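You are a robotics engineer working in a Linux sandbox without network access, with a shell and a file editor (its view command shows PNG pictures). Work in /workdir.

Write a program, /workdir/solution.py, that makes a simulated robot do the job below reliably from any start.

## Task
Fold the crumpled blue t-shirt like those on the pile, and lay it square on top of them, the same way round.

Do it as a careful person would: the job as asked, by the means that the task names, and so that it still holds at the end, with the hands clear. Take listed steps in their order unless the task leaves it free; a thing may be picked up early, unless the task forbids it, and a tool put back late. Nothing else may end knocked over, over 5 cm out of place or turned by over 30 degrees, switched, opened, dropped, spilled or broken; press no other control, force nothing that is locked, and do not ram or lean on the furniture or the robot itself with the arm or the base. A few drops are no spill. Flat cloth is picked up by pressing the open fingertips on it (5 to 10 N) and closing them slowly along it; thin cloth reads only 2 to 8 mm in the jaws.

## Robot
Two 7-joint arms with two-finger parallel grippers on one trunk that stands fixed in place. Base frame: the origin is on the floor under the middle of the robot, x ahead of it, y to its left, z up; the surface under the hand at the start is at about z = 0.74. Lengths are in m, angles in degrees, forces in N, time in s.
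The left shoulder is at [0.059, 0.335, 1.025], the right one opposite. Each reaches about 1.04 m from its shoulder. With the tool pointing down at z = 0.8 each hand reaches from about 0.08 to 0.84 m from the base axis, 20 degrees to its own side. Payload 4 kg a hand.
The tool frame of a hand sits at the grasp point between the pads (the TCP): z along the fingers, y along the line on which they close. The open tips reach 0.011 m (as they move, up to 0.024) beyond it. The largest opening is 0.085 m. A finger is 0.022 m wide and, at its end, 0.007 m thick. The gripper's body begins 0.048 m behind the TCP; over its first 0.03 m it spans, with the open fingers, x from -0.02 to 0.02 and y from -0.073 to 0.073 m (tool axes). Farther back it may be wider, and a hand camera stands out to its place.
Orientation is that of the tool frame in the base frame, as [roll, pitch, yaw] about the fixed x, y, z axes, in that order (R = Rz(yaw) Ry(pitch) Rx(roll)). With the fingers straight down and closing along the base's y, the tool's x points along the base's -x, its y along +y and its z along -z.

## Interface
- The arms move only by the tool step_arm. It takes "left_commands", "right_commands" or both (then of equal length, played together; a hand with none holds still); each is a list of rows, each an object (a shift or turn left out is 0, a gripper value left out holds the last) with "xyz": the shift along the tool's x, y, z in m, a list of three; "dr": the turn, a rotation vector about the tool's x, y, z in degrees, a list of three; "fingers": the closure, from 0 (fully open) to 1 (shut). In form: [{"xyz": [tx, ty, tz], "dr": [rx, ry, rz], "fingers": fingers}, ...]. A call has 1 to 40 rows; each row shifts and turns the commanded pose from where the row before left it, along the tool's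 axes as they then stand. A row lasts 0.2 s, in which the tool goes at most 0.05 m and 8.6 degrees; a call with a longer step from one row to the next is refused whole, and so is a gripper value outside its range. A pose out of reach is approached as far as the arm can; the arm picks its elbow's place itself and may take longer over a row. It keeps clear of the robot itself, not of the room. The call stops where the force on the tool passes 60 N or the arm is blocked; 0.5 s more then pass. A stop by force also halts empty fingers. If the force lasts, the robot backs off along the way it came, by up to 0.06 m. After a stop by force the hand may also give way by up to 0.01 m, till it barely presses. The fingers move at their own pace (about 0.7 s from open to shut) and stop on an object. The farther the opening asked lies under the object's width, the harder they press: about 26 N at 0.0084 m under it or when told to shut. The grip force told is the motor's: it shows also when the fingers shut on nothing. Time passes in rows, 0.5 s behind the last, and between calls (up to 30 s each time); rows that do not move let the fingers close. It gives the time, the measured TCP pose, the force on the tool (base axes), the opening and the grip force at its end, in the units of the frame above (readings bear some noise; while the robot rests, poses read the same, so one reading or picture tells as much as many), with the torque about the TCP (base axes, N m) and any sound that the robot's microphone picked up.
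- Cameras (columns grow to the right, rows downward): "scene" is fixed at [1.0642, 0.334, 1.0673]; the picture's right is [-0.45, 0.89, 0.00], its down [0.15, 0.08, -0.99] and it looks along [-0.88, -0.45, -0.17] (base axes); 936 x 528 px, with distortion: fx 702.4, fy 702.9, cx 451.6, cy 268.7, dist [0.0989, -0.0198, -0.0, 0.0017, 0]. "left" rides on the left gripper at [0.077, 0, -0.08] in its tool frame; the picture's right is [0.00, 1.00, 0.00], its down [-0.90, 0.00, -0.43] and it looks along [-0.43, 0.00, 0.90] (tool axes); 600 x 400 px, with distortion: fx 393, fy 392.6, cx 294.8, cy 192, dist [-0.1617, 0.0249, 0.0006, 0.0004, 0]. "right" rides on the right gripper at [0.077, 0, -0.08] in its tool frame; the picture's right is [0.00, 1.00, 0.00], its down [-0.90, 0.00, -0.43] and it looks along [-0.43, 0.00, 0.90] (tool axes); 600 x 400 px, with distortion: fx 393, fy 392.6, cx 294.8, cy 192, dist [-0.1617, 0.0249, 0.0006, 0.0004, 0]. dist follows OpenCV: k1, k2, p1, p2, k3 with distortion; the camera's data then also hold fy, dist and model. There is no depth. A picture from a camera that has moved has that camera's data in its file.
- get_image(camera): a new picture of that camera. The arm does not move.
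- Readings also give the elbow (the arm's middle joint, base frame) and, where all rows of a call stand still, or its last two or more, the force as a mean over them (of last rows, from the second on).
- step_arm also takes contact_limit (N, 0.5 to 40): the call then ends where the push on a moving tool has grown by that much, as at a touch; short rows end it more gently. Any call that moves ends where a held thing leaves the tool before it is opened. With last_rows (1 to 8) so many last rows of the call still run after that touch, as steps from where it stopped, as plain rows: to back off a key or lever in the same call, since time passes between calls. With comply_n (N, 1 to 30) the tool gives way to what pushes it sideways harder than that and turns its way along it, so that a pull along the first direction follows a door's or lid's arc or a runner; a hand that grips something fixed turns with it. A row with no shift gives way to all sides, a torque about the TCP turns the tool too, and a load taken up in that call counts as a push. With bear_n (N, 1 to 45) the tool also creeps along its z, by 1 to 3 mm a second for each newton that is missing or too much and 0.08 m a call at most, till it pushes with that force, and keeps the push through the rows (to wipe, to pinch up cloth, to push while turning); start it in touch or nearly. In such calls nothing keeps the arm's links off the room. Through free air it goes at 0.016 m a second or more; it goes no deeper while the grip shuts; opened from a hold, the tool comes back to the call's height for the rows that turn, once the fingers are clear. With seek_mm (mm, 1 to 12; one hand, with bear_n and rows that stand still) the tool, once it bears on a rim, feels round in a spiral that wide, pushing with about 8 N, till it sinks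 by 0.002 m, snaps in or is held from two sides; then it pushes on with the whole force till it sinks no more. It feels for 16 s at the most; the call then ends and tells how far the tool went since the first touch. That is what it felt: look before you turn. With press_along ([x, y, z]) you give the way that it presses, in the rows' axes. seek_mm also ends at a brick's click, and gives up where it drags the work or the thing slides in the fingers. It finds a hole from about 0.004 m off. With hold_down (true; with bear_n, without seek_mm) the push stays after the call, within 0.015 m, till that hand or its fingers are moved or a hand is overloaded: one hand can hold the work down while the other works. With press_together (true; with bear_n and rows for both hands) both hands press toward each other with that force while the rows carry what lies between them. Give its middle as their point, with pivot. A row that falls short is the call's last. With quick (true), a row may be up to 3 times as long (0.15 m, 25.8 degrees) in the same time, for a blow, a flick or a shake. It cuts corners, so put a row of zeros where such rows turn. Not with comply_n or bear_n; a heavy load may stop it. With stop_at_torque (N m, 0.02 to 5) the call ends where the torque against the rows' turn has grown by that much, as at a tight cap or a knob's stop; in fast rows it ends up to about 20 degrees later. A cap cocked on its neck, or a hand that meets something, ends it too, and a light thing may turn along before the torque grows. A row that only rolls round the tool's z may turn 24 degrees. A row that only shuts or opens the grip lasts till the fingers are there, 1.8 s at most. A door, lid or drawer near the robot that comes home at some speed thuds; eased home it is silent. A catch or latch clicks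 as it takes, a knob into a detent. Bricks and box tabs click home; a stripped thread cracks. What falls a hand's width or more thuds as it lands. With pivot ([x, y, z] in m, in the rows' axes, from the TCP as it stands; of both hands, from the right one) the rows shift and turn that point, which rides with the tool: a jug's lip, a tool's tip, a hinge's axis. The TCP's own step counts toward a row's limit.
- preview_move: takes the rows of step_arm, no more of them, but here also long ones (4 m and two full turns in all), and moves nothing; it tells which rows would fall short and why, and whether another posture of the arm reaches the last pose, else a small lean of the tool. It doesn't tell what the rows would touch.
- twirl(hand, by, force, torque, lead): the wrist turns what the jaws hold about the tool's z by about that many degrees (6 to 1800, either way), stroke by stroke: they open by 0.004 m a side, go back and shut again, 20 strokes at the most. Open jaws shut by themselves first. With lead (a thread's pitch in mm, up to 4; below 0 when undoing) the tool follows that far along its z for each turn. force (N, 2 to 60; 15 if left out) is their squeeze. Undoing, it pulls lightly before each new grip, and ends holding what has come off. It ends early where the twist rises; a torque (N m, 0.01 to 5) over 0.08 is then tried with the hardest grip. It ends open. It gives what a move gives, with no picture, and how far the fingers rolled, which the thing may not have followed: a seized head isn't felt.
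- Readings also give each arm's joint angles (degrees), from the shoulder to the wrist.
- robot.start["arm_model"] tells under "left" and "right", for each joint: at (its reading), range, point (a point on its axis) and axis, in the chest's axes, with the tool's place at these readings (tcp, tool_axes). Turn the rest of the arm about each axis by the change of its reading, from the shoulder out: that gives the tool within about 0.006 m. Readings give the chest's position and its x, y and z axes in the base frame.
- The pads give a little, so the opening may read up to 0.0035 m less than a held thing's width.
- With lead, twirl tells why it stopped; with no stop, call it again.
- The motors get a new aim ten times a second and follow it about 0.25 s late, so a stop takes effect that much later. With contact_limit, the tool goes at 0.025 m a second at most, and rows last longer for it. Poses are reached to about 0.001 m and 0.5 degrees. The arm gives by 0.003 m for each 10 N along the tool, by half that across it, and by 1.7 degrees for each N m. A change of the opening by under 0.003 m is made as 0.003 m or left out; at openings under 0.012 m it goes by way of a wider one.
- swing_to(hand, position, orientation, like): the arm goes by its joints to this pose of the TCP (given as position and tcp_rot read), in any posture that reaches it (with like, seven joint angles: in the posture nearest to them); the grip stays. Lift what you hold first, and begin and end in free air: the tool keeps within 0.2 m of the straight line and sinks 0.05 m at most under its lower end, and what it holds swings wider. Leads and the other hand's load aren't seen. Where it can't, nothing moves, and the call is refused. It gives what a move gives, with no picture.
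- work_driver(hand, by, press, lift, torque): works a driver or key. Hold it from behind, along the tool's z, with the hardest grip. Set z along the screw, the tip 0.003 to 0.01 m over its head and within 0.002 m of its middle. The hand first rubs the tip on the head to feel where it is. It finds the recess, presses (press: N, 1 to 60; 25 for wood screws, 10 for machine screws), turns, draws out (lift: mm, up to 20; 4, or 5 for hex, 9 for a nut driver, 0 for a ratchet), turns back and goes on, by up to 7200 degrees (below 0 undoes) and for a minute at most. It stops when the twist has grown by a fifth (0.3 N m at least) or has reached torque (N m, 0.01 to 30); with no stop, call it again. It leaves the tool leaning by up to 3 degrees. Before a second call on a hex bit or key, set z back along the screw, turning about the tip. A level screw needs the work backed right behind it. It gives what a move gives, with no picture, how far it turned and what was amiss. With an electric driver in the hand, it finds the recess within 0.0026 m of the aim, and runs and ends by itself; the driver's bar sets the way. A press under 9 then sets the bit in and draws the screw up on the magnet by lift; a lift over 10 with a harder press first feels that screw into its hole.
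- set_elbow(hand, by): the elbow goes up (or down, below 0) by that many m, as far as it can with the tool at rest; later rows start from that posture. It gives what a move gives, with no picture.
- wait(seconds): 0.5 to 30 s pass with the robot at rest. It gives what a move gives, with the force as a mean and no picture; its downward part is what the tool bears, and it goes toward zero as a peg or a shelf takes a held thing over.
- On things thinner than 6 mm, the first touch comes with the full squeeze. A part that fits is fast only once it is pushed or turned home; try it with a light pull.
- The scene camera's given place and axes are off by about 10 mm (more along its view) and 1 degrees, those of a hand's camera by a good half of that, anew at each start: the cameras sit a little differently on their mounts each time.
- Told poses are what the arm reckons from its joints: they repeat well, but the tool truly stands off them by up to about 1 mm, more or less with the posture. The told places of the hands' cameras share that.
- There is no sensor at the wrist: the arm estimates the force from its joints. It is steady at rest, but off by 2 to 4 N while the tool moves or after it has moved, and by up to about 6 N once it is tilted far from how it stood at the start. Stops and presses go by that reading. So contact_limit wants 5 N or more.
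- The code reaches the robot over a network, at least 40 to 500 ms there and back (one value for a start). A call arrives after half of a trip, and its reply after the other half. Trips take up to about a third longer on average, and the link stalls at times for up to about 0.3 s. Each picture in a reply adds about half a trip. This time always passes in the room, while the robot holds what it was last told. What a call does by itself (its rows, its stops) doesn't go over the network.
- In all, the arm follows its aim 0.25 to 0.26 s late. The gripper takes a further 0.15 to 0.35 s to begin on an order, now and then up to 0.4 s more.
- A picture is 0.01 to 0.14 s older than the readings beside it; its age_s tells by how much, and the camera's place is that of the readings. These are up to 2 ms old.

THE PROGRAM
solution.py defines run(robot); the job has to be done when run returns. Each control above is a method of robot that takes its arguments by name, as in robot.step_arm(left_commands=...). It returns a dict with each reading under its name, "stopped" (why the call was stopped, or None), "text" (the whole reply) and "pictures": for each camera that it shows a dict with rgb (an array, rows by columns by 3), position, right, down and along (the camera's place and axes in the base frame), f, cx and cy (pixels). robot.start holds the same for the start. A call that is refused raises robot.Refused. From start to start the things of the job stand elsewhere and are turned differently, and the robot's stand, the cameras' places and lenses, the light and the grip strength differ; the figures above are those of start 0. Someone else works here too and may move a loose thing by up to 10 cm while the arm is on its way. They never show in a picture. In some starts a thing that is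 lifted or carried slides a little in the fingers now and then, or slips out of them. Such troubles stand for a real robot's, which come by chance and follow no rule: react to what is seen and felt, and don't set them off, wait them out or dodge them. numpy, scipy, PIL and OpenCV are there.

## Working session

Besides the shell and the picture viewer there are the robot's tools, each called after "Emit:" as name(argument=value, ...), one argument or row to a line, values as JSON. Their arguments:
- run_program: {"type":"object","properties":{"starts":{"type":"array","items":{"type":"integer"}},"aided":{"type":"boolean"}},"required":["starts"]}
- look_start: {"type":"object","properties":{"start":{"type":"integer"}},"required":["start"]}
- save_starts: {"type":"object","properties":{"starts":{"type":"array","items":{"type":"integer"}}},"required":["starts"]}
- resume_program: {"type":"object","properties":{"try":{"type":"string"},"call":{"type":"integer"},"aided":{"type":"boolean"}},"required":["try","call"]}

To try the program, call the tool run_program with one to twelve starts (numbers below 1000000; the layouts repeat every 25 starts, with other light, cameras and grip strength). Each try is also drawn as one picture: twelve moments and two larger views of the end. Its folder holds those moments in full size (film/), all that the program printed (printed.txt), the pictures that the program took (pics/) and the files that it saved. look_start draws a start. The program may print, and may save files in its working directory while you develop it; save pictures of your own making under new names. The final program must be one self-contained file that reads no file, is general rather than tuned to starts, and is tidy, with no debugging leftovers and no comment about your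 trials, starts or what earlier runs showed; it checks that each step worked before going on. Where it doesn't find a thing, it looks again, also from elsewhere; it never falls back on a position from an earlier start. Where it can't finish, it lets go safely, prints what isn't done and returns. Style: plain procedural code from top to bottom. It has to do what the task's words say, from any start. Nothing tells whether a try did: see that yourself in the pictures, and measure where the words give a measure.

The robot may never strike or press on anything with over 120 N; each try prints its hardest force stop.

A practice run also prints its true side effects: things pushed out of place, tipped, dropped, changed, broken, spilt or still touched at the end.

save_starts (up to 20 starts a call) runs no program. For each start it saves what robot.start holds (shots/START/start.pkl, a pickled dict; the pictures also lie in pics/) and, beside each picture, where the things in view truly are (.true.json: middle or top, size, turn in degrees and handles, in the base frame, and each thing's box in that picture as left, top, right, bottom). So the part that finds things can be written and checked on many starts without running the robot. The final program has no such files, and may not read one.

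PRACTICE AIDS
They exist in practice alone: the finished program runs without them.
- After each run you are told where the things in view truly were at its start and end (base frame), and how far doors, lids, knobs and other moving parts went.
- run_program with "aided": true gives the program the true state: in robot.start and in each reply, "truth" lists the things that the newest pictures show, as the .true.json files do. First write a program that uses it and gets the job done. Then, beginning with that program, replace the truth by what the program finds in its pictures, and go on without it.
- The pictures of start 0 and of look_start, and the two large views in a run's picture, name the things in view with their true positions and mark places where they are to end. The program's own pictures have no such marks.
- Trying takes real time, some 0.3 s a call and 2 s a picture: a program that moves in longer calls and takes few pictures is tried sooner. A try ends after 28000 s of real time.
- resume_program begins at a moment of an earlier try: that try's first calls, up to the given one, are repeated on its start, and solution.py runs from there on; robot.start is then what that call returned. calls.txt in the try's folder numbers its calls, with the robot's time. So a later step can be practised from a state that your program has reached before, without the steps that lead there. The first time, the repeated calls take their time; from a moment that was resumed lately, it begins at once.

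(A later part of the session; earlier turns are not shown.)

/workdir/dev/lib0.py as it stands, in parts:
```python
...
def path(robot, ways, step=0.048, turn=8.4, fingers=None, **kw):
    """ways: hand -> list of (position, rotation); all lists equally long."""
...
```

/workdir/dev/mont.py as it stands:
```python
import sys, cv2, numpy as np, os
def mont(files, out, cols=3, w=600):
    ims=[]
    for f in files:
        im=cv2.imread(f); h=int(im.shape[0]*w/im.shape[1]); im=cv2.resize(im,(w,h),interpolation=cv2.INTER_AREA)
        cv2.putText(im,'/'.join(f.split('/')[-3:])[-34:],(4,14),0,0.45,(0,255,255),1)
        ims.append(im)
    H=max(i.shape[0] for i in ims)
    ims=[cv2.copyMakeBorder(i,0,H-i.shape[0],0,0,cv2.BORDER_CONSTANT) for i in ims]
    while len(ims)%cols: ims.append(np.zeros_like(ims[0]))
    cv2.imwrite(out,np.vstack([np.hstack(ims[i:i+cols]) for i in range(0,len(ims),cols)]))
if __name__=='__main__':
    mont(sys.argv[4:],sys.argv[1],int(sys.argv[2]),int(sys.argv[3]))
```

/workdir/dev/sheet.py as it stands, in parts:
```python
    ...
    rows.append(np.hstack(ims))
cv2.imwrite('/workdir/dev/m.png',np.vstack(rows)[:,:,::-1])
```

Emit:
run_program(
  starts=[0,25,50,75,100,125,150,175,200,225,250,275],
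  aided=true,
)

```text
start 0: the program ran to its end; ended at 200 s after 63 calls; force stops 0; side effects: none; picture: runs/008_start0/film.png
truly, at the start (base frame, m): works t-shirt middle [0.534, -0.022, 0.771], its own corners (two of the hem, then the upper outer ends) [[0.459, -0.029, 0.742], [0.496, -0.126, 0.741], [0.623, -0.007, 0.741], [0.364, -0.054, 0.741]], the middle of its top edge [0.544, 0.011, 0.742], 16% lying open; folded works t-shirt middle [0.539, -0.44, 0.789], turned -90.0 degrees; folded works t-shirt middle [0.55, -0.432, 0.769], turned -89.0 degrees; folded works t-shirt middle [0.546, -0.442, 0.749], turned -91.0 degrees
truly, at the end (base frame, m): works t-shirt middle [0.829, 0.099, 0.757], its own corners (two of the hem, then the upper outer ends) [[0.888, 0.255, 0.743], [0.909, -0.033, 0.743], [0.831, -0.046, 0.765], [0.897, 0.174, 0.749]], the middle of its top edge [0.916, 0.105, 0.769], 28% lying open

start 25: the program ran to its end; ended at 203 s after 63 calls; force stops 0; side effects: none; picture: runs/008_start25/film.png
truly, at the start (base frame, m): works t-shirt middle [0.534, -0.022, 0.771], its own corners (two of the hem, then the upper outer ends) [[0.459, -0.029, 0.742], [0.496, -0.126, 0.741], [0.623, -0.007, 0.741], [0.364, -0.054, 0.741]], the middle of its top edge [0.544, 0.011, 0.742], 16% lying open; folded works t-shirt middle [0.539, -0.44, 0.789], turned -90.0 degrees; folded works t-shirt middle [0.55, -0.432, 0.769], turned -89.0 degrees; folded works t-shirt middle [0.546, -0.442, 0.749], turned -91.0 degrees
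truly, at the end (base frame, m): works t-shirt middle [0.766, 0.132, 0.756], its own corners (two of the hem, then the upper outer ends) [[0.879, 0.261, 0.742], [0.897, -0.025, 0.744], [0.733, 0.005, 0.764], [0.817, 0.226, 0.745]], the middle of its top edge [0.839, 0.12, 0.764], 32% lying open

start 50: the program ran to its end; ended at 154 s after 53 calls; force stops 0; side effects: none; picture: runs/008_start50/film.png
truly, at the start (base frame, m): works t-shirt middle [0.534, -0.022, 0.771], its own corners (two of the hem, then the upper outer ends) [[0.459, -0.029, 0.742], [0.496, -0.126, 0.741], [0.623, -0.007, 0.741], [0.364, -0.054, 0.741]], the middle of its top edge [0.544, 0.011, 0.742], 16% lying open; folded works t-shirt middle [0.539, -0.44, 0.789], turned -90.0 degrees; folded works t-shirt middle [0.55, -0.432, 0.769], turned -89.0 degrees; folded works t-shirt middle [0.546, -0.442, 0.749], turned -91.0 degrees
truly, at the end (base frame, m): works t-shirt middle [0.769, 0.104, 0.763], its own corners (two of the hem, then the upper outer ends) [[0.683, -0.018, 0.742], [0.546, -0.055, 0.756], [0.765, 0.003, 0.741], [0.936, 0.331, 0.756]], the middle of its top edge [0.812, 0.171, 0.758], 28% lying open
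EXC Refused('row 1 steps farther than a row can; nothing moved')

start 75: the program ran to its end; ended at 235 s after 73 calls; force stops 0; side effects: none; picture: runs/008_start75/film.png
truly, at the start (base frame, m): works t-shirt middle [0.534, -0.022, 0.771], its own corners (two of the hem, then the upper outer ends) [[0.459, -0.029, 0.742], [0.496, -0.126, 0.741], [0.623, -0.007, 0.741], [0.364, -0.054, 0.741]], the middle of its top edge [0.544, 0.011, 0.742], 16% lying open; folded works t-shirt middle [0.539, -0.44, 0.789], turned -90.0 degrees; folded works t-shirt middle [0.55, -0.432, 0.769], turned -89.0 degrees
truly, at the end (base frame, m): works t-shirt middle [0.782, 0.098, 0.754], its own corners (two of the hem, then the upper outer ends) [[0.934, 0.197, 0.757], [0.9, -0.076, 0.753], [0.863, 0.072, 0.745], [0.553, 0.112, 0.741]], the middle of its top edge [0.864, -0.047, 0.747], 34% lying open

start 100: the program ran to its end; ended at 228 s after 63 calls; force stops 0; side effects: none; picture: runs/008_start100/film.png
truly, at the start (base frame, m): works t-shirt middle [0.534, -0.022, 0.771], its own corners (two of the hem, then the upper outer ends) [[0.459, -0.029, 0.742], [0.496, -0.126, 0.741], [0.623, -0.007, 0.741], [0.364, -0.054, 0.741]], the middle of its top edge [0.544, 0.011, 0.742], 16% lying open; folded works t-shirt middle [0.539, -0.44, 0.789], turned -90.0 degrees; folded works t-shirt middle [0.55, -0.432, 0.769], turned -89.0 degrees; folded works t-shirt middle [0.546, -0.442, 0.749], turned -91.0 degrees
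truly, at the end (base frame, m): works t-shirt middle [0.538, -0.372, 0.795], its own corners (two of the hem, then the upper outer ends) [[0.738, -0.17, 0.75], [0.584, -0.402, 0.801], [0.425, -0.52, 0.824], [0.592, -0.266, 0.767]], the middle of its top edge [0.596, -0.398, 0.808], 36% lying open

start 125: the program ran to its end; ended at 200 s after 63 calls; force stops 0; side effects: none; picture: runs/008_start125/film.png
truly, at the start (base frame, m): works t-shirt middle [0.534, -0.022, 0.771], its own corners (two of the hem, then the upper outer ends) [[0.459, -0.029, 0.742], [0.496, -0.126, 0.741], [0.623, -0.007, 0.741], [0.364, -0.054, 0.741]], the middle of its top edge [0.544, 0.011, 0.742], 16% lying open; folded works t-shirt middle [0.539, -0.44, 0.789], turned -90.0 degrees; folded works t-shirt middle [0.55, -0.432, 0.769], turned -89.0 degrees; folded works t-shirt middle [0.546, -0.442, 0.749], turned -91.0 degrees
truly, at the end (base frame, m): works t-shirt middle [0.586, 0.143, 0.761], its own corners (two of the hem, then the upper outer ends) [[0.711, -0.225, 0.747], [0.78, -0.077, 0.742], [0.475, 0.292, 0.782], [0.481, 0.256, 0.778]], the middle of its top edge [0.564, 0.317, 0.742], 31% lying open

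start 150: the program ran to its end; ended at 190 s after 63 calls; force stops 0; side effects: none; picture: runs/008_start150/film.png
truly, at the start (base frame, m): works t-shirt middle [0.534, -0.022, 0.771], its own corners (two of the hem, then the upper outer ends) [[0.459, -0.029, 0.742], [0.496, -0.126, 0.741], [0.623, -0.007, 0.741], [0.364, -0.054, 0.741]], the middle of its top edge [0.544, 0.011, 0.742], 16% lying open; folded works t-shirt middle [0.539, -0.44, 0.789], turned -90.0 degrees; folded works t-shirt middle [0.55, -0.432, 0.769], turned -89.0 degrees; folded works t-shirt middle [0.546, -0.442, 0.749], turned -91.0 degrees
truly, at the end (base frame, m): works t-shirt middle [0.821, 0.108, 0.756], its own corners (two of the hem, then the upper outer ends) [[0.849, 0.265, 0.747], [0.883, -0.033, 0.742], [0.733, -0.062, 0.743], [0.894, 0.278, 0.742]], the middle of its top edge [0.893, 0.098, 0.777], 27% lying open

start 175: the program ran to its end; ended at 226 s after 73 calls; force stops 0; side effects: none; picture: runs/008_start175/film.png
truly, at the start (base frame, m): works t-shirt middle [0.534, -0.022, 0.771], its own corners (two of the hem, then the upper outer ends) [[0.459, -0.029, 0.742], [0.496, -0.126, 0.741], [0.623, -0.007, 0.741], [0.364, -0.054, 0.741]], the middle of its top edge [0.544, 0.011, 0.742], 16% lying open; folded works t-shirt middle [0.539, -0.44, 0.789], turned -90.0 degrees; folded works t-shirt middle [0.55, -0.432, 0.769], turned -89.0 degrees; folded works t-shirt middle [0.546, -0.442, 0.749], turned -91.0 degrees
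truly, at the end (base frame, m): works t-shirt middle [0.718, 0.095, 0.755], its own corners (two of the hem, then the upper outer ends) [[0.92, 0.194, 0.762], [0.905, -0.1, 0.75], [0.758, -0.014, 0.764], [0.442, 0.184, 0.751]], the middle of its top edge [0.753, -0.007, 0.785], 37% lying open

start 200: the program ran to its end; ended at 207 s after 63 calls; force stops 0; side effects: none; picture: runs/008_start200/film.png
truly, at the start (base frame, m): works t-shirt middle [0.534, -0.022, 0.771], its own corners (two of the hem, then the upper outer ends) [[0.459, -0.029, 0.742], [0.496, -0.126, 0.741], [0.623, -0.007, 0.741], [0.364, -0.054, 0.741]], the middle of its top edge [0.544, 0.011, 0.742], 16% lying open; folded works t-shirt middle [0.539, -0.44, 0.789], turned -90.0 degrees; folded works t-shirt middle [0.55, -0.432, 0.769], turned -89.0 degrees; folded works t-shirt middle [0.546, -0.442, 0.749], turned -91.0 degrees
truly, at the end (base frame, m): works t-shirt middle [0.622, 0.302, 0.767], its own corners (two of the hem, then the upper outer ends) [[0.736, 0.306, 0.752], [0.6, 0.146, 0.745], [0.735, 0.386, 0.748], [0.614, 0.382, 0.769]], the middle of its top edge [0.582, 0.398, 0.756], 20% lying open

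start 225: the program ran to its end; ended at 220 s after 63 calls; force stops 0; side effects: none; picture: runs/008_start225/film.png
truly, at the start (base frame, m): works t-shirt middle [0.534, -0.022, 0.771], its own corners (two of the hem, then the upper outer ends) [[0.459, -0.029, 0.742], [0.496, -0.126, 0.741], [0.623, -0.007, 0.741], [0.364, -0.054, 0.741]], the middle of its top edge [0.544, 0.011, 0.742], 16% lying open; folded works t-shirt middle [0.539, -0.44, 0.789], turned -90.0 degrees; folded works t-shirt middle [0.55, -0.432, 0.769], turned -89.0 degrees; folded works t-shirt middle [0.546, -0.442, 0.749], turned -91.0 degrees
truly, at the end (base frame, m): works t-shirt middle [0.83, 0.351, 0.775], its own corners (two of the hem, then the upper outer ends) [[0.944, 0.272, 0.745], [0.834, 0.395, 0.772], [0.935, 0.483, 0.744], [0.836, 0.356, 0.82]], the middle of its top edge [0.818, 0.387, 0.799], 15% lying open

start 250: the program ran to its end; ended at 234 s after 63 calls; force stops 0; side effects: none; picture: runs/008_start250/film.png
truly, at the start (base frame, m): works t-shirt middle [0.534, -0.022, 0.771], its own corners (two of the hem, then the upper outer ends) [[0.459, -0.029, 0.742], [0.496, -0.126, 0.741], [0.623, -0.007, 0.741], [0.364, -0.054, 0.741]], the middle of its top edge [0.544, 0.011, 0.742], 16% lying open; folded works t-shirt middle [0.539, -0.44, 0.789], turned -90.0 degrees; folded works t-shirt middle [0.55, -0.432, 0.769], turned -89.0 degrees; folded works t-shirt middle [0.546, -0.442, 0.749], turned -91.0 degrees
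truly, at the end (base frame, m): works t-shirt middle [0.754, 0.121, 0.756], its own corners (two of the hem, then the upper outer ends) [[0.887, 0.262, 0.743], [0.916, -0.024, 0.744], [0.763, 0.043, 0.759], [0.677, 0.306, 0.741]], the middle of its top edge [0.866, 0.108, 0.776], 34% lying open

start 275: the program ran to its end; ended at 204 s after 63 calls; force stops 0; side effects: none; picture: runs/008_start275/film.png
truly, at the start (base frame, m): works t-shirt middle [0.534, -0.022, 0.771], its own corners (two of the hem, then the upper outer ends) [[0.459, -0.029, 0.742], [0.496, -0.126, 0.741], [0.623, -0.007, 0.741], [0.364, -0.054, 0.741]], the middle of its top edge [0.544, 0.011, 0.742], 16% lying open; folded works t-shirt middle [0.539, -0.44, 0.789], turned -90.0 degrees; folded works t-shirt middle [0.55, -0.432, 0.769], turned -89.0 degrees; folded works t-shirt middle [0.546, -0.442, 0.749], turned -91.0 degrees
truly, at the end (base frame, m): works t-shirt middle [0.573, -0.317, 0.79], its own corners (two of the hem, then the upper outer ends) [[0.845, -0.203, 0.742], [0.696, -0.467, 0.8], [0.487, -0.382, 0.819], [0.476, -0.039, 0.757]], the middle of its top edge [0.606, -0.338, 0.808], 39% lying open
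```

```bash
cd /workdir/dev; cat > sh2.py <<'E'
import sys,glob,os,cv2,numpy as np
# usage: sh2.py scale cols tags(comma or all) runs...
sc=float(sys.argv[1]); cols=int(sys.argv[2]); tags=sys.argv[3].split(',')
rows=[]
for run in sys.argv[4:]:
    ims=[]
    for f in sorted(glob.glob(run+'/o_*.png')):
        tag=os.path.basename(f)[6:-4]
        if tags!=['all'] and tag not in tags: continue
        im=cv2.imread(f)
        y0,y1=(0.6,-0.4) if tag!='end' else (0.3,-0.7)
        im=im[int((1.2-1.1)/.002):int((1.2-0.22)/.002), int((1.25-y0)/.002):int((1.25-y0)/.002)+500]
        im=cv2.resize(im,None,fx=sc,fy=sc,interpolation=cv2.INTER_AREA)
        cv2.putText(im,run.split('start')[-1]+' '+os.path.basename(f)[2:-4],(3,12),0,0.42,(0,255,255),1); ims.append(im)
    if not ims: continue
    ims=(ims+[np.zeros_like(ims[0])]*cols)[:cols]
    rows.append(np.hstack(ims))
cv2.imwrite('/workdir/dev/m.png',np.vstack(rows))
E
python3 sh2.py 0.55 7 all ../runs/008_start{0,25,50,75,100,125}
```

```text
(no output)
```

View /workdir/dev/m.png

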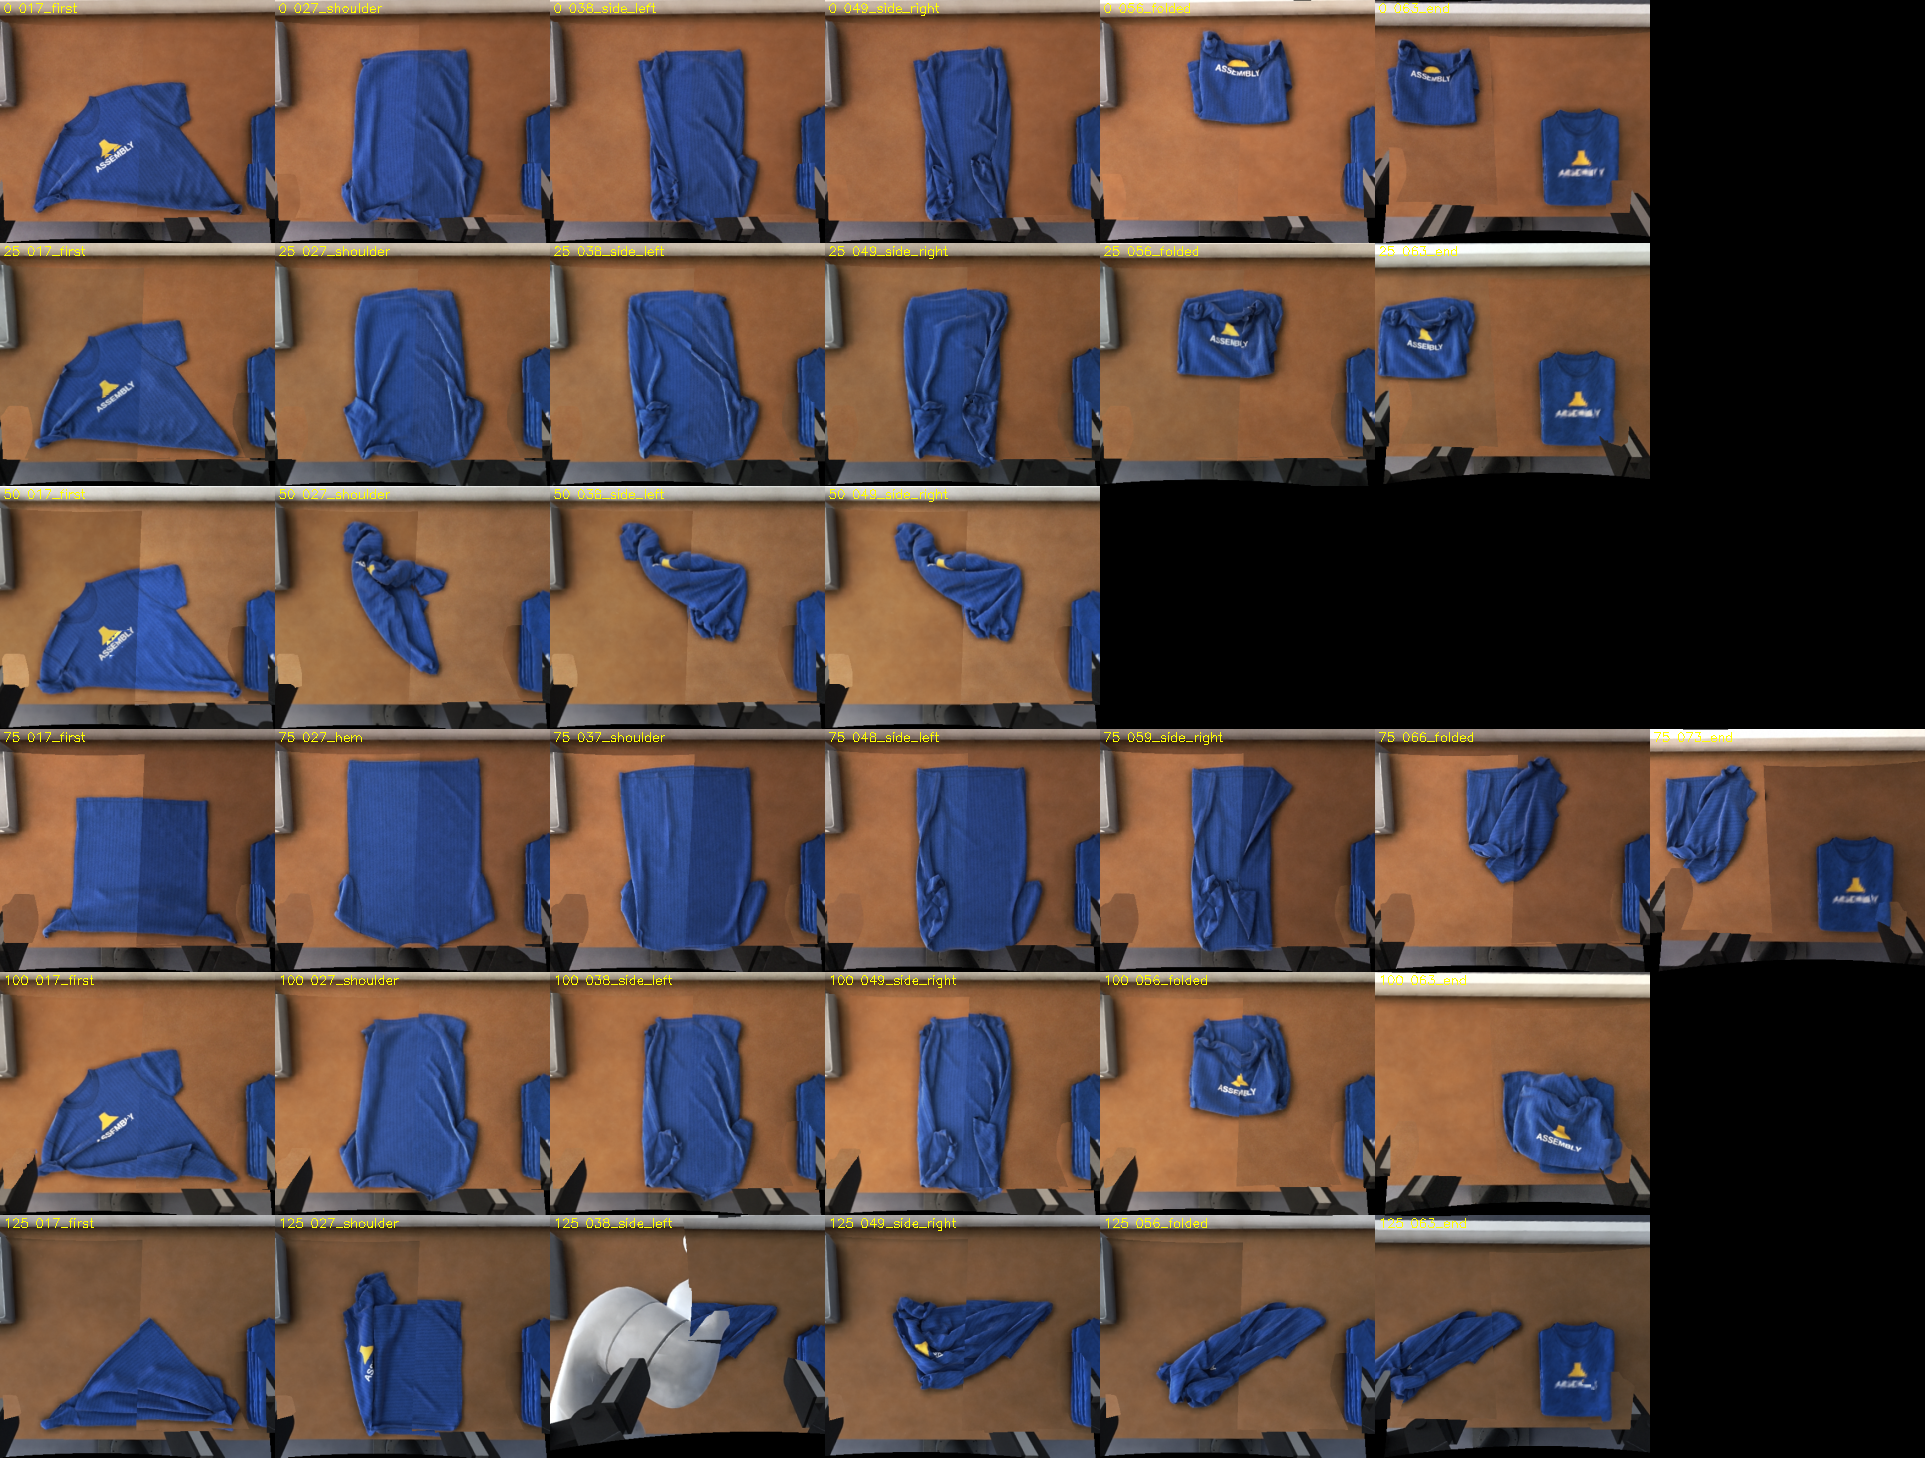

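```bash
cd /workdir/dev; python3 sh2.py 0.55 7 all ../runs/008_start{150,175,200,225,250,275}; cp m.png m2.png; cd ../runs/008_start75; python3 ../../dev/mont.py ../../dev/m.png 3 600 $(ls pics/*left.png pics/*scene.png | grep -v 000_ | sort); cut -c1-250 log.txt | sed 's/\[\[0\.[0-9]*, [-0-9.]*, 0\.[0-9]*\], [^a-z]*\]\]$//' | sed -n 14,75p
```

```text
spread 0.3945342697409187 0.6898536076589002
#12 shot scene 
#13 play 18 t=56.1 dt=4.4 real=67.4 None err {'l': [2.7, 1.9, 0.7], 'r': [1.4, -0.7, 2.5]} l p[0.3617, 0.4368, 0.7757] F[2.9, -4.7, 3.5] w0.0056 q[-18, 31, 1, 130, -3, 16, 23] r p[0.3604, -0.2356, 0.7775] F[1.2, 3.5, -0.7] w0.0043 q[7, 31, -12, 130, 
#14 play 4 t=58.5 dt=2.4 real=36.2 None err {'l': [-0.7, 1.1, -1.2], 'r': [-2.2, -0.1, -1.4]} l p[0.361, 0.4379, 0.8345] F[-1.3, 0.2, -0.9] w0.0336 q[-17, 22, 3, 127, -2, 30, 22] r p[0.3582, -0.2357, 0.8361] F[0.4, -0.5, -1.6] w0.0344 q[2, 23, -19, 1
#15 play 13 t=61.7 dt=3.2 real=7.6 None err {'l': [1.6, -0.1, -1.0], 'r': [0.5, 0.2, -0.6]} l p[0.5406, 0.2499, 1.359] F[-3.1, 0.6, -2.5] w0.0853 q[7, 12, -9, 40, 10, 98, -12] r p[0.5395, -0.0498, 1.3594] F[-2.2, -0.6, 0.8] w0.0853 q[31, 22, -25, 31,
#16 shot left 
#17 shot right 
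#18 play 14 t=66.6 dt=4.9 real=10.4 None err {'l': [1.1, 0.8, 1.3], 'r': [2.2, 3.6, 0.9]} l p[0.8292, 0.3102, 0.7782] F[-2.3, -0.2, -2.4] w0.0512 q[0, 70, -5, 35, 6, 60, -1] r p[0.816, -0.1263, 0.778] F[-0.8, -0.9, 1.5] w0.0512 q[9, 73, -25, 33, 26, 
#19 play 10 t=79.7 dt=13.1 real=181.1 None err {'l': [6.2, -5.2, -9.8], 'r': [2.9, 5.3, -10.7]} l p[0.8354, 0.305, 0.7684] F[-3.8, -4.1, 6.7] w0.0043 q[0, 72, -5, 33, 5, 61, -1] r p[0.8189, -0.121, 0.7673] F[-3.6, 1.8, 6.8] w0.0084 q[9, 74, -24, 32, 
lay from 0.29900000000000004
#20 play 20 t=84.3 dt=4.6 real=59.7 None err {'l': [2.4, -1.7, -5.8], 'r': [4.0, 2.1, -4.1]} l p[0.3014, 0.3065, 1.4242] F[-1.9, 0.1, -0.6] w0.0043 q[-4, -19, -1, 56, -5, 105, -1] r p[0.303, -0.1061, 1.4259] F[-0.1, 0.5, -0.1] w0.0036 q[5, -6, -24, 4
#21 play 1 t=86.0 dt=1.7 real=17.9 None err {'l': [0.1, -0.9, 1.2], 'r': [-0.3, 0.8, 0.7]} l p[0.3014, 0.3343, 1.4254] F[-3.3, -1.0, -1.0] w0.0043 q[-2, -19, 5, 57, -6, 104, 3] r p[0.3028, -0.134, 1.4266] F[-1.1, 3.1, -1.8] w0.0036 q[3, -8, -16, 48, 
spread 0.4126031022665729 0.46830209267095957
#22 shot scene [[0.325, 0.333, 1.407], [0.324, -0.123, 1.402], [0.255, -0.151, 0.864], [0.279, 0.329, 0.849]] [0.293, 0.093, 0.764] 0.13 1.422 [[0.325, 0.333, 1.407], [0.24, 0.36, 0.856], [0.194, -0.137, 0.868], [0.325, -0.126, 1.415]]
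#23 play 24 t=91.5 dt=5.5 real=166.7 None err {'l': [-1.7, 3.5, -0.2], 'r': [1.0, -1.0, 0.7]} l p[0.9573, 0.3277, 0.7748] F[-1.8, -2.6, 2.8] w0.0043 q[0, 77, 0, 31, 0, 33, 0] r p[0.96, -0.1252, 0.7757] F[-3.5, 0.6, 1.9] w0.0036 q[8, 80, -18, 30, 26, 
#24 play 4 t=93.6 dt=2.1 real=16.4 None err {'l': [0.7, 2.4, -0.9], 'r': [0.6, -2.2, -0.2]} l p[0.958, 0.3301, 0.8339] F[-2.6, 0.6, -1.4] w0.0344 q[0, 72, 0, 30, 0, 38, 0] r p[0.9606, -0.1274, 0.8355] F[-1.5, -0.5, 2.3] w0.0336 q[8, 75, -18, 30, 25, 
#25 play 15 t=98.0 dt=4.4 real=4.1 None err {'l': [1.4, 1.2, -0.7], 'r': [-0.4, -2.2, 0.5]} l p[0.5404, 0.2512, 1.3593] F[-2.6, 1.7, 0.3] w0.0853 q[11, 11, -3, 40, 7, 98, -11] r p[0.5386, -0.0522, 1.3605] F[-2.0, -1.3, 0.9] w0.0853 q[33, 20, -16, 32,
#26 shot left 
#27 shot right 
#28 play 13 t=102.6 dt=4.6 real=9.8 None err {'l': [-1.2, 0.2, 0.9], 'r': [0.5, -0.4, -0.8]} l p[0.3736, 0.2713, 0.7759] F[-0.5, -1.7, -2.1] w0.0512 q[8, 31, -2, 129, 3, 18, -14] r p[0.3728, -0.0883, 0.7742] F[-1.4, 1.1, -0.9] w0.0512 q[26, 38, -15, 
#29 play 10 t=112.2 dt=9.6 real=104.1 None err {'l': [1.5, -1.1, -8.8], 'r': [0.6, 0.9, -8.1]} l p[0.3751, 0.2702, 0.7671] F[-0.4, -1.6, 7.2] w0.0043 q[8, 33, -2, 130, 3, 16, -13] r p[0.3734, -0.0874, 0.7661] F[0.1, 1.2, 6.9] w0.0032 q[26, 39, -15, 1
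lay from 0.9390000000000001
#30 play 22 t=117.4 dt=5.2 real=48.7 None err {'l': [0.1, 1.8, -3.9], 'r': [-0.8, 0.2, -3.0]} l p[0.9391, 0.2756, 1.3861] F[-3.9, 1.7, -1.3] w0.0041 q[3, 40, -1, 32, 0, 26, -3] r p[0.9382, -0.0736, 1.387] F[-2.9, -2.3, 1.1] w0.0028 q[12, 45, -12, 32,
#31 play 1 t=119.6 dt=2.2 real=20.2 stopped in row 1 (left hand): the force on the tool changed by as much as was asked; the commanded pose now lies on the row's line, as far along as the tool got err {'l': [-0.4, -8.6, 0.3], 'r': [-1.5, 8.9, -2.4]} 
spread 0.3492011597918884 0.38250632674506185
#32 shot scene [[1.005, 0.34, 0.817], [1.026, -0.063, 0.798], [0.924, -0.096, 1.233], [0.931, 0.327, 1.245]] [0.939, 0.11, 1.35] 0.12 1.404 [[0.975, -0.139, 1.199], [1.015, 0.335, 0.833], [0.922, 0.32, 1.216], [0.953, -0.133, 1.203]]
#33 play 23 t=125.0 dt=5.4 real=54.8 None err {'l': [0.6, -1.3, 0.6], 'r': [3.7, 4.0, 1.7]} l p[0.3296, 0.28, 0.7756] F[0.0, -1.7, 0.6] w0.0041 q[9, 29, -1, 138, 2, 12, -13] r p[0.3327, -0.0773, 0.7767] F[0.0, 2.5, -0.3] w0.0032 q[34, 35, -10, 120, 1
#34 play 4 t=126.9 dt=1.9 real=16.6 None err {'l': [0.6, -0.1, -1.0], 'r': [-1.2, 0.0, 0.1]} l p[0.3302, 0.2799, 0.8346] F[-0.7, -1.1, 0.7] w0.0340 q[9, 18, -1, 134, 2, 26, -13] r p[0.3315, -0.0773, 0.8368] F[-0.5, 1.7, 0.5] w0.0340 q[31, 27, -15, 11
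#35 play 13 t=130.1 dt=3.2 real=5.6 None err {'l': [1.9, 2.3, -0.4], 'r': [-1.2, 2.3, -1.2]} l p[0.5409, 0.2523, 1.3596] F[-1.3, 0.2, -0.6] w0.0848 q[11, 12, -2, 40, 7, 98, -10] r p[0.5378, -0.0477, 1.3588] F[-2.2, 0.3, 1.0] w0.0853 q[36, 21, -12, 31
#36 shot left 
#37 shot right 
body [0.287 0.114] [0.9445 0.128 ] 0.006698861827544891 0.6811437071081946 -0.3051049877245594 0.2245635478695146
#38 play 13 t=133.8 dt=3.7 real=6.0 None err {'l': [1.9, 0.3, -1.1]} l p[0.4522, 0.3228, 0.7739] F[-2.5, 0.9, 0.9] w0.0508 q[0, 36, 0, 116, 0, 27, 0] []
#39 play 10 t=138.3 dt=4.5 real=45.5 None err {'l': [1.4, -2.7, -5.0]} l p[0.4536, 0.3201, 0.7689] F[-1.7, -4.5, 7.2] w0.0043 q[0, 37, 0, 117, 0, 25, 0] []
#40 play 6 t=140.1 dt=1.8 real=17.3 None err {'l': [-1.1, 2.2, -4.0]} l p[0.4555, 0.1826, 0.7833] F[0.3, 0.7, 0.6] w0.0043 q[21, 37, 1, 110, -1, 31, -18] []
#41 play 4 t=141.9 dt=1.8 real=15.1 None err {'l': [-0.1, 0.2, 0.4]} l p[0.4554, 0.1828, 0.8437] F[-2.8, 1.6, -0.9] w0.0344 q[21, 30, 1, 108, -1, 41, -19] []
#42 play 12 t=144.8 dt=2.9 real=8.2 None err {'l': [1.7, -0.9, 1.1]} l p[0.913, 0.3306, 0.7787] F[-1.8, 0.6, 0.6] w0.0512 q[0, 72, 0, 37, -1, 39, 1] []
#43 play 10 t=153.4 dt=8.6 real=77.3 None err {'l': [8.3, -3.1, -9.5]} l p[0.9213, 0.3275, 0.7692] F[-3.8, -1.4, 5.1] w0.0032 q[0, 74, 0, 33, -1, 41, 1] []
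#44 play 6 t=155.3 dt=1.9 real=20.6 None err {'l': [-1.1, 2.3, -7.4]} l p[0.9231, 0.1921, 0.7722] F[-1.9, 0.4, -0.5] w0.0032 q[12, 75, 6, 31, 0, 40, -12] []
#45 play 4 t=157.3 dt=2.0 real=14.7 None err {'l': [-0.4, 0.3, -0.8]} l p[0.9227, 0.1924, 0.8314] F[-1.9, -0.2, -2.9] w0.0340 q[12, 71, 6, 29, 0, 46, -11] []
#46 play 15 t=160.9 dt=3.6 real=2.6 None err {'l': [-1.6, 1.4, -0.6], 'r': [0.2, -0.8, 0.7]} l p[0.5374, 0.2514, 1.3594] F[-3.7, 0.6, -1.3] w0.0848 q[16, 10, 5, 42, 4, 97, -9] r p[0.5392, -0.0508, 1.3607] F[-1.5, 0.1, 1.2] w0.0853 q[35, 20, -12, 32, 
#47 shot left 
#48 shot right 
#49 play 13 t=164.5 dt=3.6 real=5.5 None err {'r': [-2.1, -2.0, -0.6]} r p[0.5196, -0.1698, 0.7744] F[-0.2, 0.1, 0.4] w0.0512 q[12, 44, -10, 97, 11, 39, -29] []
#50 play 10 t=168.7 dt=4.2 real=42.3 None err {'r': [2.1, 4.9, -7.8]} r p[0.5217, -0.1649, 0.7666] F[0.1, 6.2, 6.9] w0.0036 q[12, 45, -10, 97, 11, 38, -29] []
#51 play 13 t=171.8 dt=3.1 real=31.9 None err {'r': [0.6, -4.5, -8.0]} r p[0.5158, 0.1337, 0.7775] F[0.3, 0.2, 0.7] w0.0032 q[42, 61, -7, 54, 8, 64, -49] []
#52 play 4 t=174.0 dt=2.2 real=17.0 None err {'r': [-1.6, -0.2, -0.6]} r p[0.5142, 0.1335, 0.8369] F[0.0, 0.2, -0.8] w0.0344 q[42, 57, -8, 52, 7, 70, -49] []
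#53 play 12 t=177.7 dt=3.7 real=4.3 None err {'r': [-0.1, -0.8, -2.4]} r p[0.9169, -0.0931, 0.7746] F[-0.4, -1.4, 1.4] w0.0512 q[12, 74, -11, 39, 17, 27, -8] []
#54 play 10 t=181.3 dt=3.6 real=11.6 None err {'r': [7.6, 2.8, -9.2]} r p[0.9245, -0.0903, 0.7654] F[-2.9, -1.3, 3.5] w0.0000 q[12, 77, -11, 35, 17, 29, -7] []
#55 play 8 t=183.5 dt=2.2 real=2.8 None err {'r': [-0.5, -0.5, -1.1]} r p[0.9205, 0.0712, 0.7748] F[-2.5, -2.2, 3.5] w0.0000 q[28, 81, 5, 33, 19, 13, -31] []
#56 play 4 t=186.2 dt=2.7 real=4.7 None err {'r': [1.5, 0.1, 2.6]} r p[0.922, 0.0713, 0.8374] F[-0.7, -2.1, 1.2] w0.0340 q[27, 75, 2, 34, 19, 17, -27] []
#57 play 15 t=189.8 dt=3.6 real=2.2 None err {'l': [-0.2, 0.8, -0.1], 'r': [-0.9, 1.0, 0.7]} l p[0.5388, 0.2508, 1.3599] F[-2.3, 1.0, -1.1] w0.0848 q[16, 11, 5, 41, 4, 97, -9] r p[0.5381, -0.049, 1.3607] F[-0.8, 0.4, 0.6] w0.0853 q[41, 20, 1, 31, 19,
#58 shot left 
#59 shot right 
strip 0.004827042758266074 0.6804199167938351 -0.22295934874840245 0.1488772812786511
#60 play 13 t=193.6 dt=3.8 real=6.6 None err {'l': [-1.5, -2.4, 0.5], 'r': [0.9, -0.8, -1.5]} l p[0.3259, 0.2048, 0.7855] F[-0.8, -0.8, -1.2] w0.0508 q[23, 28, -1, 134, 2, 17, -27] r p[0.3204, -0.004, 0.7835] F[0.0, 1.7, 0.7] w0.0512 q[47, 37, -5, 11
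#61 play 10 t=202.0 dt=8.4 real=71.5 None err {'l': [0.6, 0.6, -17.4], 'r': [1.5, 2.6, -15.5]} l p[0.3265, 0.2054, 0.7681] F[-3.1, 1.3, 7.3] w0.0004 q[24, 31, 0, 134, 2, 13, -27] r p[0.3219, -0.0014, 0.768] F[0.6, 2.4, 6.7] w0.0041 q[47, 39, -5, 111,
#62 play 30 t=209.1 dt=7.1 real=56.2 None err {'l': [-0.4, -2.6, -4.8], 'r': [-1.3, -3.5, -4.5]} l p[0.9393, 0.2028, 0.7802] F[-2.6, 0.6, -0.8] w0.0000 q[7, 76, 0, 31, -1, 36, -6] r p[0.9384, -0.0049, 0.7805] F[-2.2, -1.1, 2.4] w0.0041 q[19, 79, -2, 
#63 play 4 t=211.2 dt=2.1 real=16.9 None err {'l': [0.2, 0.2, 0.4], 'r': [0.0, -0.3, -0.1]} l p[0.9395, 0.203, 0.8406] F[-2.4, -0.3, 0.2] w0.0340 q[7, 72, 0, 29, -1, 42, -7] r p[0.9384, -0.0052, 0.8404] F[-2.3, -0.9, 1.0] w0.0340 q[19, 74, -2, 33, 4,
#64 play 15 t=215.5 dt=4.3 real=5.7 None err {'l': [-1.7, -1.4, -1.0], 'r': [-0.3, 0.2, -2.2]} l p[0.5373, 0.2486, 1.359] F[-2.6, 1.0, -0.3] w0.0853 q[15, 11, 1, 42, 6, 97, -11] r p[0.5387, -0.0498, 1.3578] F[-4.3, 0.3, 2.7] w0.0853 q[43, 19, 3, 34, 
#65 shot left 
#66 shot right 
```

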